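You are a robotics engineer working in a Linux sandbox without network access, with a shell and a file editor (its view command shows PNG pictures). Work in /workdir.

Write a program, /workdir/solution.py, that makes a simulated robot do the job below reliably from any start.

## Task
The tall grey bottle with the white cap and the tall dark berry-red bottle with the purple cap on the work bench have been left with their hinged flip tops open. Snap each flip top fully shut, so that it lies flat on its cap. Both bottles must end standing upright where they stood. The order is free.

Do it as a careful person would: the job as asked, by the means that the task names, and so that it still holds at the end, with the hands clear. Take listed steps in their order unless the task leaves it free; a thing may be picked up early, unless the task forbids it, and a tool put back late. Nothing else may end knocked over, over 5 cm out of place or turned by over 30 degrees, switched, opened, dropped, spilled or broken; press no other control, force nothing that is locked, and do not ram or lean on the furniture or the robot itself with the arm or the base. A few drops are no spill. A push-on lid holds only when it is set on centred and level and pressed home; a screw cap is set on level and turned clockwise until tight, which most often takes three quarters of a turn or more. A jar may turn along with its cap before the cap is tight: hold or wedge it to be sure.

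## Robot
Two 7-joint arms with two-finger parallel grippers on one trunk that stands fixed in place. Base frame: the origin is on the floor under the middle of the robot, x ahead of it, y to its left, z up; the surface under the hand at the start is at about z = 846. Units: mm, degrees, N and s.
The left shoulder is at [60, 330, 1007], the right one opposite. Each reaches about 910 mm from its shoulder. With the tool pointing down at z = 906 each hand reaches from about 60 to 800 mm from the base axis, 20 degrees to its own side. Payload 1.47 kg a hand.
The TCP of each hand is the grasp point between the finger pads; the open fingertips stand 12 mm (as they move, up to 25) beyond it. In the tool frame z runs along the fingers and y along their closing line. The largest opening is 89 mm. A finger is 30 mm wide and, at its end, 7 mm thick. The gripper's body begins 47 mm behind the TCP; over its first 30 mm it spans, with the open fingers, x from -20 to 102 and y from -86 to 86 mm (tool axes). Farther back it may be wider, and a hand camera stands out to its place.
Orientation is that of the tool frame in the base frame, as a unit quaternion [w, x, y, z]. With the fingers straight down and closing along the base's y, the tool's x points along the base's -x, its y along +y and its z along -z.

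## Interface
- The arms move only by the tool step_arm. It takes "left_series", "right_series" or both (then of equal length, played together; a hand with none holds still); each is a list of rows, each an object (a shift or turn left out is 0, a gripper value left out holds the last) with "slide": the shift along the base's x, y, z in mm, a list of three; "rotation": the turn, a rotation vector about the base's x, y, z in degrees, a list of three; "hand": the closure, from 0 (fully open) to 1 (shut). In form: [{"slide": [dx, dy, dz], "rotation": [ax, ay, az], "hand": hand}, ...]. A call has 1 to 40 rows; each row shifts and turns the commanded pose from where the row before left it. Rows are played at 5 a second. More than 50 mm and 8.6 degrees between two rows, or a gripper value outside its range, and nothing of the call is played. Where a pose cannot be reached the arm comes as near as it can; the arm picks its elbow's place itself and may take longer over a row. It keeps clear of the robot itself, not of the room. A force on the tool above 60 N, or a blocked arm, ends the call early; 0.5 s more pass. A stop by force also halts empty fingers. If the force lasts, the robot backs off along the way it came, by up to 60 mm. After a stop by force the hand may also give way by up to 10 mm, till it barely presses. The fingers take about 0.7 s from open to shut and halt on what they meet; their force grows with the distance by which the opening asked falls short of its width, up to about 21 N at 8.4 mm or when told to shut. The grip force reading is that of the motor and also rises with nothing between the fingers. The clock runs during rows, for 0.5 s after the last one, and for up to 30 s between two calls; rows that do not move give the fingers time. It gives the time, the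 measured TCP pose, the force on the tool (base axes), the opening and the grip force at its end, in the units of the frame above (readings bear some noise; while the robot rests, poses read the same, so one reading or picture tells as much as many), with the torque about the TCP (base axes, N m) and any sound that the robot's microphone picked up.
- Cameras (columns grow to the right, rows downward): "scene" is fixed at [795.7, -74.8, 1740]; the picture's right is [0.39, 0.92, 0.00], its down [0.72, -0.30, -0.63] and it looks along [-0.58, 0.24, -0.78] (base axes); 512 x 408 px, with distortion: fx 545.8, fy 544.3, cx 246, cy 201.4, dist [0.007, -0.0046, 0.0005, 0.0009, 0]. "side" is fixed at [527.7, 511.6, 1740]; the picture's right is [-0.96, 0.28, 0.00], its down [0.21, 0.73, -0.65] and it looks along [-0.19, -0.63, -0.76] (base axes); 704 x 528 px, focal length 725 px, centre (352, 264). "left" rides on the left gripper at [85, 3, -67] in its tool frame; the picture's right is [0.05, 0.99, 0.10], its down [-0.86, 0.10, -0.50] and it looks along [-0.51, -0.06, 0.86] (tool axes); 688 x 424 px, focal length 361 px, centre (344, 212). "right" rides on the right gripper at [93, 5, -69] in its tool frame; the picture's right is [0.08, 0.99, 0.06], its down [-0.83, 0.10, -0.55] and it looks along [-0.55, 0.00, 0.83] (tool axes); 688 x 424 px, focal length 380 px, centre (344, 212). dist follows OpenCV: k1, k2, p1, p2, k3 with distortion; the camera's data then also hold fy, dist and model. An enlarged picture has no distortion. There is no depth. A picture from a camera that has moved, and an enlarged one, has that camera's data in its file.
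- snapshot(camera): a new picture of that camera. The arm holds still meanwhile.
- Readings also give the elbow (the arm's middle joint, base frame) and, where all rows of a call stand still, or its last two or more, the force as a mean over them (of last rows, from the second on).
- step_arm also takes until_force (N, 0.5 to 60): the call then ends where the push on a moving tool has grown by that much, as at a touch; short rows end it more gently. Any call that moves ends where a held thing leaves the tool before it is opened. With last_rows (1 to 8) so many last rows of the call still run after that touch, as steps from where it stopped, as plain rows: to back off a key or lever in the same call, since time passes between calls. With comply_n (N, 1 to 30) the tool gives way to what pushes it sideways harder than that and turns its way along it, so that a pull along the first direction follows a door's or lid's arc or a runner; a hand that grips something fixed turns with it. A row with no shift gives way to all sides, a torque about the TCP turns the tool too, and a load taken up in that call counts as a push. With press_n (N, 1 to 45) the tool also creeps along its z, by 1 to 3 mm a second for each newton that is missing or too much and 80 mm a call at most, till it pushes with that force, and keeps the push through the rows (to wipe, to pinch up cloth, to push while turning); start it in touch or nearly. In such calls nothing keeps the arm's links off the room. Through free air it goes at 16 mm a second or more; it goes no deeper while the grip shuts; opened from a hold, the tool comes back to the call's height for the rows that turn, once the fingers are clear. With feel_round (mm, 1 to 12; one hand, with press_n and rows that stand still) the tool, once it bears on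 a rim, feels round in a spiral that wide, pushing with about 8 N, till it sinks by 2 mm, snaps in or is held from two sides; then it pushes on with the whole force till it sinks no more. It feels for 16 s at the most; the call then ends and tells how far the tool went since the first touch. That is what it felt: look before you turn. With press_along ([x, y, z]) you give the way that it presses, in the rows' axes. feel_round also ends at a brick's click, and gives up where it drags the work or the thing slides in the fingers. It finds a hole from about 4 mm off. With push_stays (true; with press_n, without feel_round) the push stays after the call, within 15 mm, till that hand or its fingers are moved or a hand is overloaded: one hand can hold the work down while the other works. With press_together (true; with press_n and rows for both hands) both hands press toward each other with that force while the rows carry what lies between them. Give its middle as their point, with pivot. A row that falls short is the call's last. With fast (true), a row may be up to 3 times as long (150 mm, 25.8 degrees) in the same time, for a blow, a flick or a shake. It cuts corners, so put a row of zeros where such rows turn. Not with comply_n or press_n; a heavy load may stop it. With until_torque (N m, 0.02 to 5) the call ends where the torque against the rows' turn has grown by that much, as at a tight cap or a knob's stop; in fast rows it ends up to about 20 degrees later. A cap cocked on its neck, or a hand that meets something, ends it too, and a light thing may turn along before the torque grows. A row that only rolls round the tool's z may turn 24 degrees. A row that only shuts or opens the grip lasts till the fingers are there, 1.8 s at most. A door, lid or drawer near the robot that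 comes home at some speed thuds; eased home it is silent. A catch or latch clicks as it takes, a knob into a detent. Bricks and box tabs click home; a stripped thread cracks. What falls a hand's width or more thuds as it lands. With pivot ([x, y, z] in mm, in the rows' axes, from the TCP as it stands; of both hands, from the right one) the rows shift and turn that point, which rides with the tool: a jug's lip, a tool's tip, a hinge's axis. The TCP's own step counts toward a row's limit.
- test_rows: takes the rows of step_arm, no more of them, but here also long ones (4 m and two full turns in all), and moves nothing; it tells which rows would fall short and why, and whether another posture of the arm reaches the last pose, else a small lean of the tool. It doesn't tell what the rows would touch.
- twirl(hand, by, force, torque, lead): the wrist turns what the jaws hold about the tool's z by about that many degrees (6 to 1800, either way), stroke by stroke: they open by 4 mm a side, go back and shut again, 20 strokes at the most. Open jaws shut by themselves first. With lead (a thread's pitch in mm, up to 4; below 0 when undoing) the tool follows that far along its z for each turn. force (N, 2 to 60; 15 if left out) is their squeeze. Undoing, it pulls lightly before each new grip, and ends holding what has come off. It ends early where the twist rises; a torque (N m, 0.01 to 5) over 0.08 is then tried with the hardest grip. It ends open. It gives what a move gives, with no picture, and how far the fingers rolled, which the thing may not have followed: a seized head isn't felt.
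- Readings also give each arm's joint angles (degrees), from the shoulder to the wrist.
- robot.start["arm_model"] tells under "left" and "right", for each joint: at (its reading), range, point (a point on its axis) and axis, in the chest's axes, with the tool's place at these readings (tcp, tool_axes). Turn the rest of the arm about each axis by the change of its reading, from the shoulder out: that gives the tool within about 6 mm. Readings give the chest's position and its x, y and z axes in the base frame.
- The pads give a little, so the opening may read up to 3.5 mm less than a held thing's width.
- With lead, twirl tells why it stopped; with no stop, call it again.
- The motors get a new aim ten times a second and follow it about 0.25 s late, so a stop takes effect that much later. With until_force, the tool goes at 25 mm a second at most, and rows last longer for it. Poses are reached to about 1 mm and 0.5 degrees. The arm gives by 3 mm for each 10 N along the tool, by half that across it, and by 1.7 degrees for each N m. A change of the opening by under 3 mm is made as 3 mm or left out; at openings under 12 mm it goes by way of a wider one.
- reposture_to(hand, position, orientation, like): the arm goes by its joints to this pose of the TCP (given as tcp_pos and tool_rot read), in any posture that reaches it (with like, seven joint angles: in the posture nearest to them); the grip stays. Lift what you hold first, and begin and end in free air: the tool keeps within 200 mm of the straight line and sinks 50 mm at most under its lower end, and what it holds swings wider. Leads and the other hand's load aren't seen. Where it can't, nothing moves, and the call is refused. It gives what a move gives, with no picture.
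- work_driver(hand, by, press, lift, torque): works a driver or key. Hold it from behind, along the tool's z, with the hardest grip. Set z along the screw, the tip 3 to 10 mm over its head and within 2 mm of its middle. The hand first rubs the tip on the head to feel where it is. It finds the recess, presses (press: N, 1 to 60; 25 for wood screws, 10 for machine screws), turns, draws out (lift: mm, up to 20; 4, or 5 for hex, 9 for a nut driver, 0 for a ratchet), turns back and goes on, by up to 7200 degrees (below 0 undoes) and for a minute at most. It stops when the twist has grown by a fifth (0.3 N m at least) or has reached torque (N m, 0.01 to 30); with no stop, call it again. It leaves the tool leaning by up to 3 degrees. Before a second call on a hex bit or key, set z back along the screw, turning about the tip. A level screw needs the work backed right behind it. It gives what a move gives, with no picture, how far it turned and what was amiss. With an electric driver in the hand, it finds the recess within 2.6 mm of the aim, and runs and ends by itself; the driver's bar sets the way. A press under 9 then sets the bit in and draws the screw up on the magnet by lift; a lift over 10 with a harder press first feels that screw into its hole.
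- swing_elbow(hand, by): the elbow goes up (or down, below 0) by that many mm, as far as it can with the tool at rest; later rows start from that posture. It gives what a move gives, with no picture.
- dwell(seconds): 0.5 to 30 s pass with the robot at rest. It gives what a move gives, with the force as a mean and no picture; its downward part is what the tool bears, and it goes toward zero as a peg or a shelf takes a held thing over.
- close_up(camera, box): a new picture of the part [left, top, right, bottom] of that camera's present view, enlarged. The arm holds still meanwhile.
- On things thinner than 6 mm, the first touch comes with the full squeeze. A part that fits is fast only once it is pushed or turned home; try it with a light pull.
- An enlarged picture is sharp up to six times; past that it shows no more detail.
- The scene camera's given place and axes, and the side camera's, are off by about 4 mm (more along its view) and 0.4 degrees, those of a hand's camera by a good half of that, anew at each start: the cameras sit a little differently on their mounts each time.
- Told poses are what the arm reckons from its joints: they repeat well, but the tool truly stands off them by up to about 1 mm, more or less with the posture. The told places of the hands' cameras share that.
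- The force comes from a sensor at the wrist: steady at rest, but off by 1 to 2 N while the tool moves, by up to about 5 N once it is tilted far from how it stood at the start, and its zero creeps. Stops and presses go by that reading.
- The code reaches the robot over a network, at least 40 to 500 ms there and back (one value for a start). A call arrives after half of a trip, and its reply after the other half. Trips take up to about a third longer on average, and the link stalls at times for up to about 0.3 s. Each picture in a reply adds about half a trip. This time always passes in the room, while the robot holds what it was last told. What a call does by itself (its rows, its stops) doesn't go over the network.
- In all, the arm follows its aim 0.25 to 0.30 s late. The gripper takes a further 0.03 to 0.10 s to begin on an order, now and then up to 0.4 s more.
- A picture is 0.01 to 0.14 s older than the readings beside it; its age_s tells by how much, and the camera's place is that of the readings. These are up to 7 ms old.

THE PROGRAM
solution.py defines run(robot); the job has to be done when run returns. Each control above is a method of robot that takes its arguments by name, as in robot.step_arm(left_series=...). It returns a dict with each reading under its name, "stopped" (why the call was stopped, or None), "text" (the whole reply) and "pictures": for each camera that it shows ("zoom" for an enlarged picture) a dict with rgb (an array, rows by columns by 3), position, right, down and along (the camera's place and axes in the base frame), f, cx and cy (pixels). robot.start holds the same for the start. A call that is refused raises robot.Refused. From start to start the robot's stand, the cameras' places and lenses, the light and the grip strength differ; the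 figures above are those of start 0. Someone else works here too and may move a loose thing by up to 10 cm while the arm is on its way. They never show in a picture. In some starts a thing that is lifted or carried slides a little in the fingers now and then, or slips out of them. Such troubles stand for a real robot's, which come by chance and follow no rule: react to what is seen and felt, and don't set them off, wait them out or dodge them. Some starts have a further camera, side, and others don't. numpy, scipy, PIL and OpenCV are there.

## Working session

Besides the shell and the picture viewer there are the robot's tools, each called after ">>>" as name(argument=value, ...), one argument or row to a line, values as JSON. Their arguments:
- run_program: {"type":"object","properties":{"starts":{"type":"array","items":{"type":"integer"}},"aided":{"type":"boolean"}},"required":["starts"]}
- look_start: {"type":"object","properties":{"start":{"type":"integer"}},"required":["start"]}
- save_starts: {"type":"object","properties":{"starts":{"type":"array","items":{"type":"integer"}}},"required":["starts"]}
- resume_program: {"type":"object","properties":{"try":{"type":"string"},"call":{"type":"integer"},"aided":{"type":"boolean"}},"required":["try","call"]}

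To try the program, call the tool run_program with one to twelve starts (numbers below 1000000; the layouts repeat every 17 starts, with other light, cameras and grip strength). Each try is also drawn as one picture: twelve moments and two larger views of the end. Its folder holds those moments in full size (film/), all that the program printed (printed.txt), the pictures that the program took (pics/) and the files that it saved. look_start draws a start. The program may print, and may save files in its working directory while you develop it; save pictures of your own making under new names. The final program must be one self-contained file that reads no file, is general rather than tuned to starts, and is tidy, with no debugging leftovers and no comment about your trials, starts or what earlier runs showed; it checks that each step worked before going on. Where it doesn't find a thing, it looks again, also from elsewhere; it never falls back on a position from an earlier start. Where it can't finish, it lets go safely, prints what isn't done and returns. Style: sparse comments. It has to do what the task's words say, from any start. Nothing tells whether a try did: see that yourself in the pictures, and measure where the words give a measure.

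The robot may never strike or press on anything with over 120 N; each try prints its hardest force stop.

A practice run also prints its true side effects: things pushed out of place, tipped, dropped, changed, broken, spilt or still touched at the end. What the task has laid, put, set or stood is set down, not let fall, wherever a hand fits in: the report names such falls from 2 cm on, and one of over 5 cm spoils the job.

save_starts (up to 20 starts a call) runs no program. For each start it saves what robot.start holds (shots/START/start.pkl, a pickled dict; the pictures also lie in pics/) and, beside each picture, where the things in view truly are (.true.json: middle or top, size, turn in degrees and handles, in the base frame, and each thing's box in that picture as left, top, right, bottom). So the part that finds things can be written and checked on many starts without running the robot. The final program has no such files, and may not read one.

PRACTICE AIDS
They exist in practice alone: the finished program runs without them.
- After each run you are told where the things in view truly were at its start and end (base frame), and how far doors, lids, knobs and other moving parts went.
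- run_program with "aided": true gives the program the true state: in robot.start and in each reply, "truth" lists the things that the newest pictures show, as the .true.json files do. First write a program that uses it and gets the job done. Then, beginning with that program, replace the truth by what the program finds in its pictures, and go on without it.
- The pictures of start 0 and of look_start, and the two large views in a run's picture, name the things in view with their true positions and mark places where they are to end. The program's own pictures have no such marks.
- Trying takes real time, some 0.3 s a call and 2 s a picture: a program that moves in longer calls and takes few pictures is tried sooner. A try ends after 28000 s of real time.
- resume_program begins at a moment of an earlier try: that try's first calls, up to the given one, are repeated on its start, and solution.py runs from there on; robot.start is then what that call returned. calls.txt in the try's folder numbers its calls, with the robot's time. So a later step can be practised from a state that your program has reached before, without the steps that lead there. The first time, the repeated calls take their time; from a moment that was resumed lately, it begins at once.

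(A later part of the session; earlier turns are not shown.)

View /workdir/runs/018_start250021/film.png

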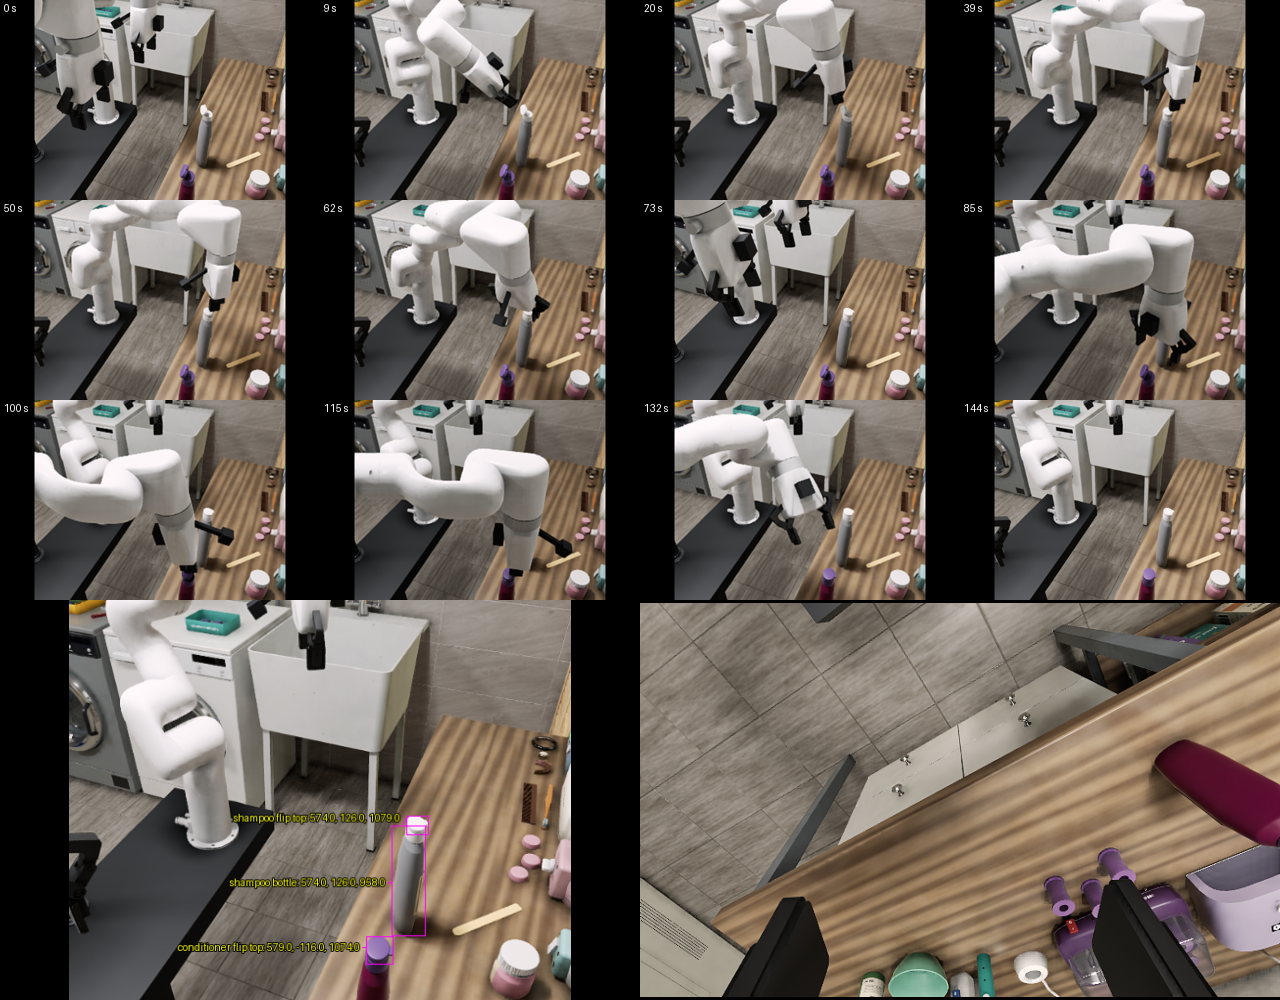

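```bash
cd /workdir; md5sum solution.py; grep -nE "open\(|pickle|imwrite|truth|\.save" solution.py; for d in runs/018_*; do echo "$d: $(tr '\n' ' ' < $d/printed.txt)"; done
```

```text
cdc8f691bacda322628d7233ac544d99  solution.py
runs/018_start200001: The grey bottle's flip top is shut. The berry-red bottle's flip top is shut. 
runs/018_start210005: The grey bottle's flip top is shut. The berry-red bottle's flip top is shut. 
runs/018_start220009: The grey bottle's flip top is shut. The berry-red bottle's flip top is shut. 
runs/018_start230013: The grey bottle's flip top is shut. The berry-red bottle's flip top is shut. 
runs/018_start240017: The grey bottle's flip top is shut. The berry-red bottle's flip top is shut. 
runs/018_start250021: The grey bottle's flip top is shut. The berry-red bottle's flip top is shut. 
runs/018_start260025: The grey bottle's flip top is shut. The berry-red bottle's flip top is shut. 
runs/018_start270029: The grey bottle's flip top is shut. The berry-red bottle's flip top is shut. 
runs/018_start280033: The grey bottle's flip top is shut. The berry-red bottle's flip top is shut. 
runs/018_start290037: The grey bottle's flip top is shut. The berry-red bottle's flip top is shut. 
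runs/018_start300041: The grey bottle's flip top is shut. The berry-red bottle's flip top is shut. 
runs/018_start310045: The grey bottle's flip top is shut. The berry-red bottle's flip top is shut. 
```

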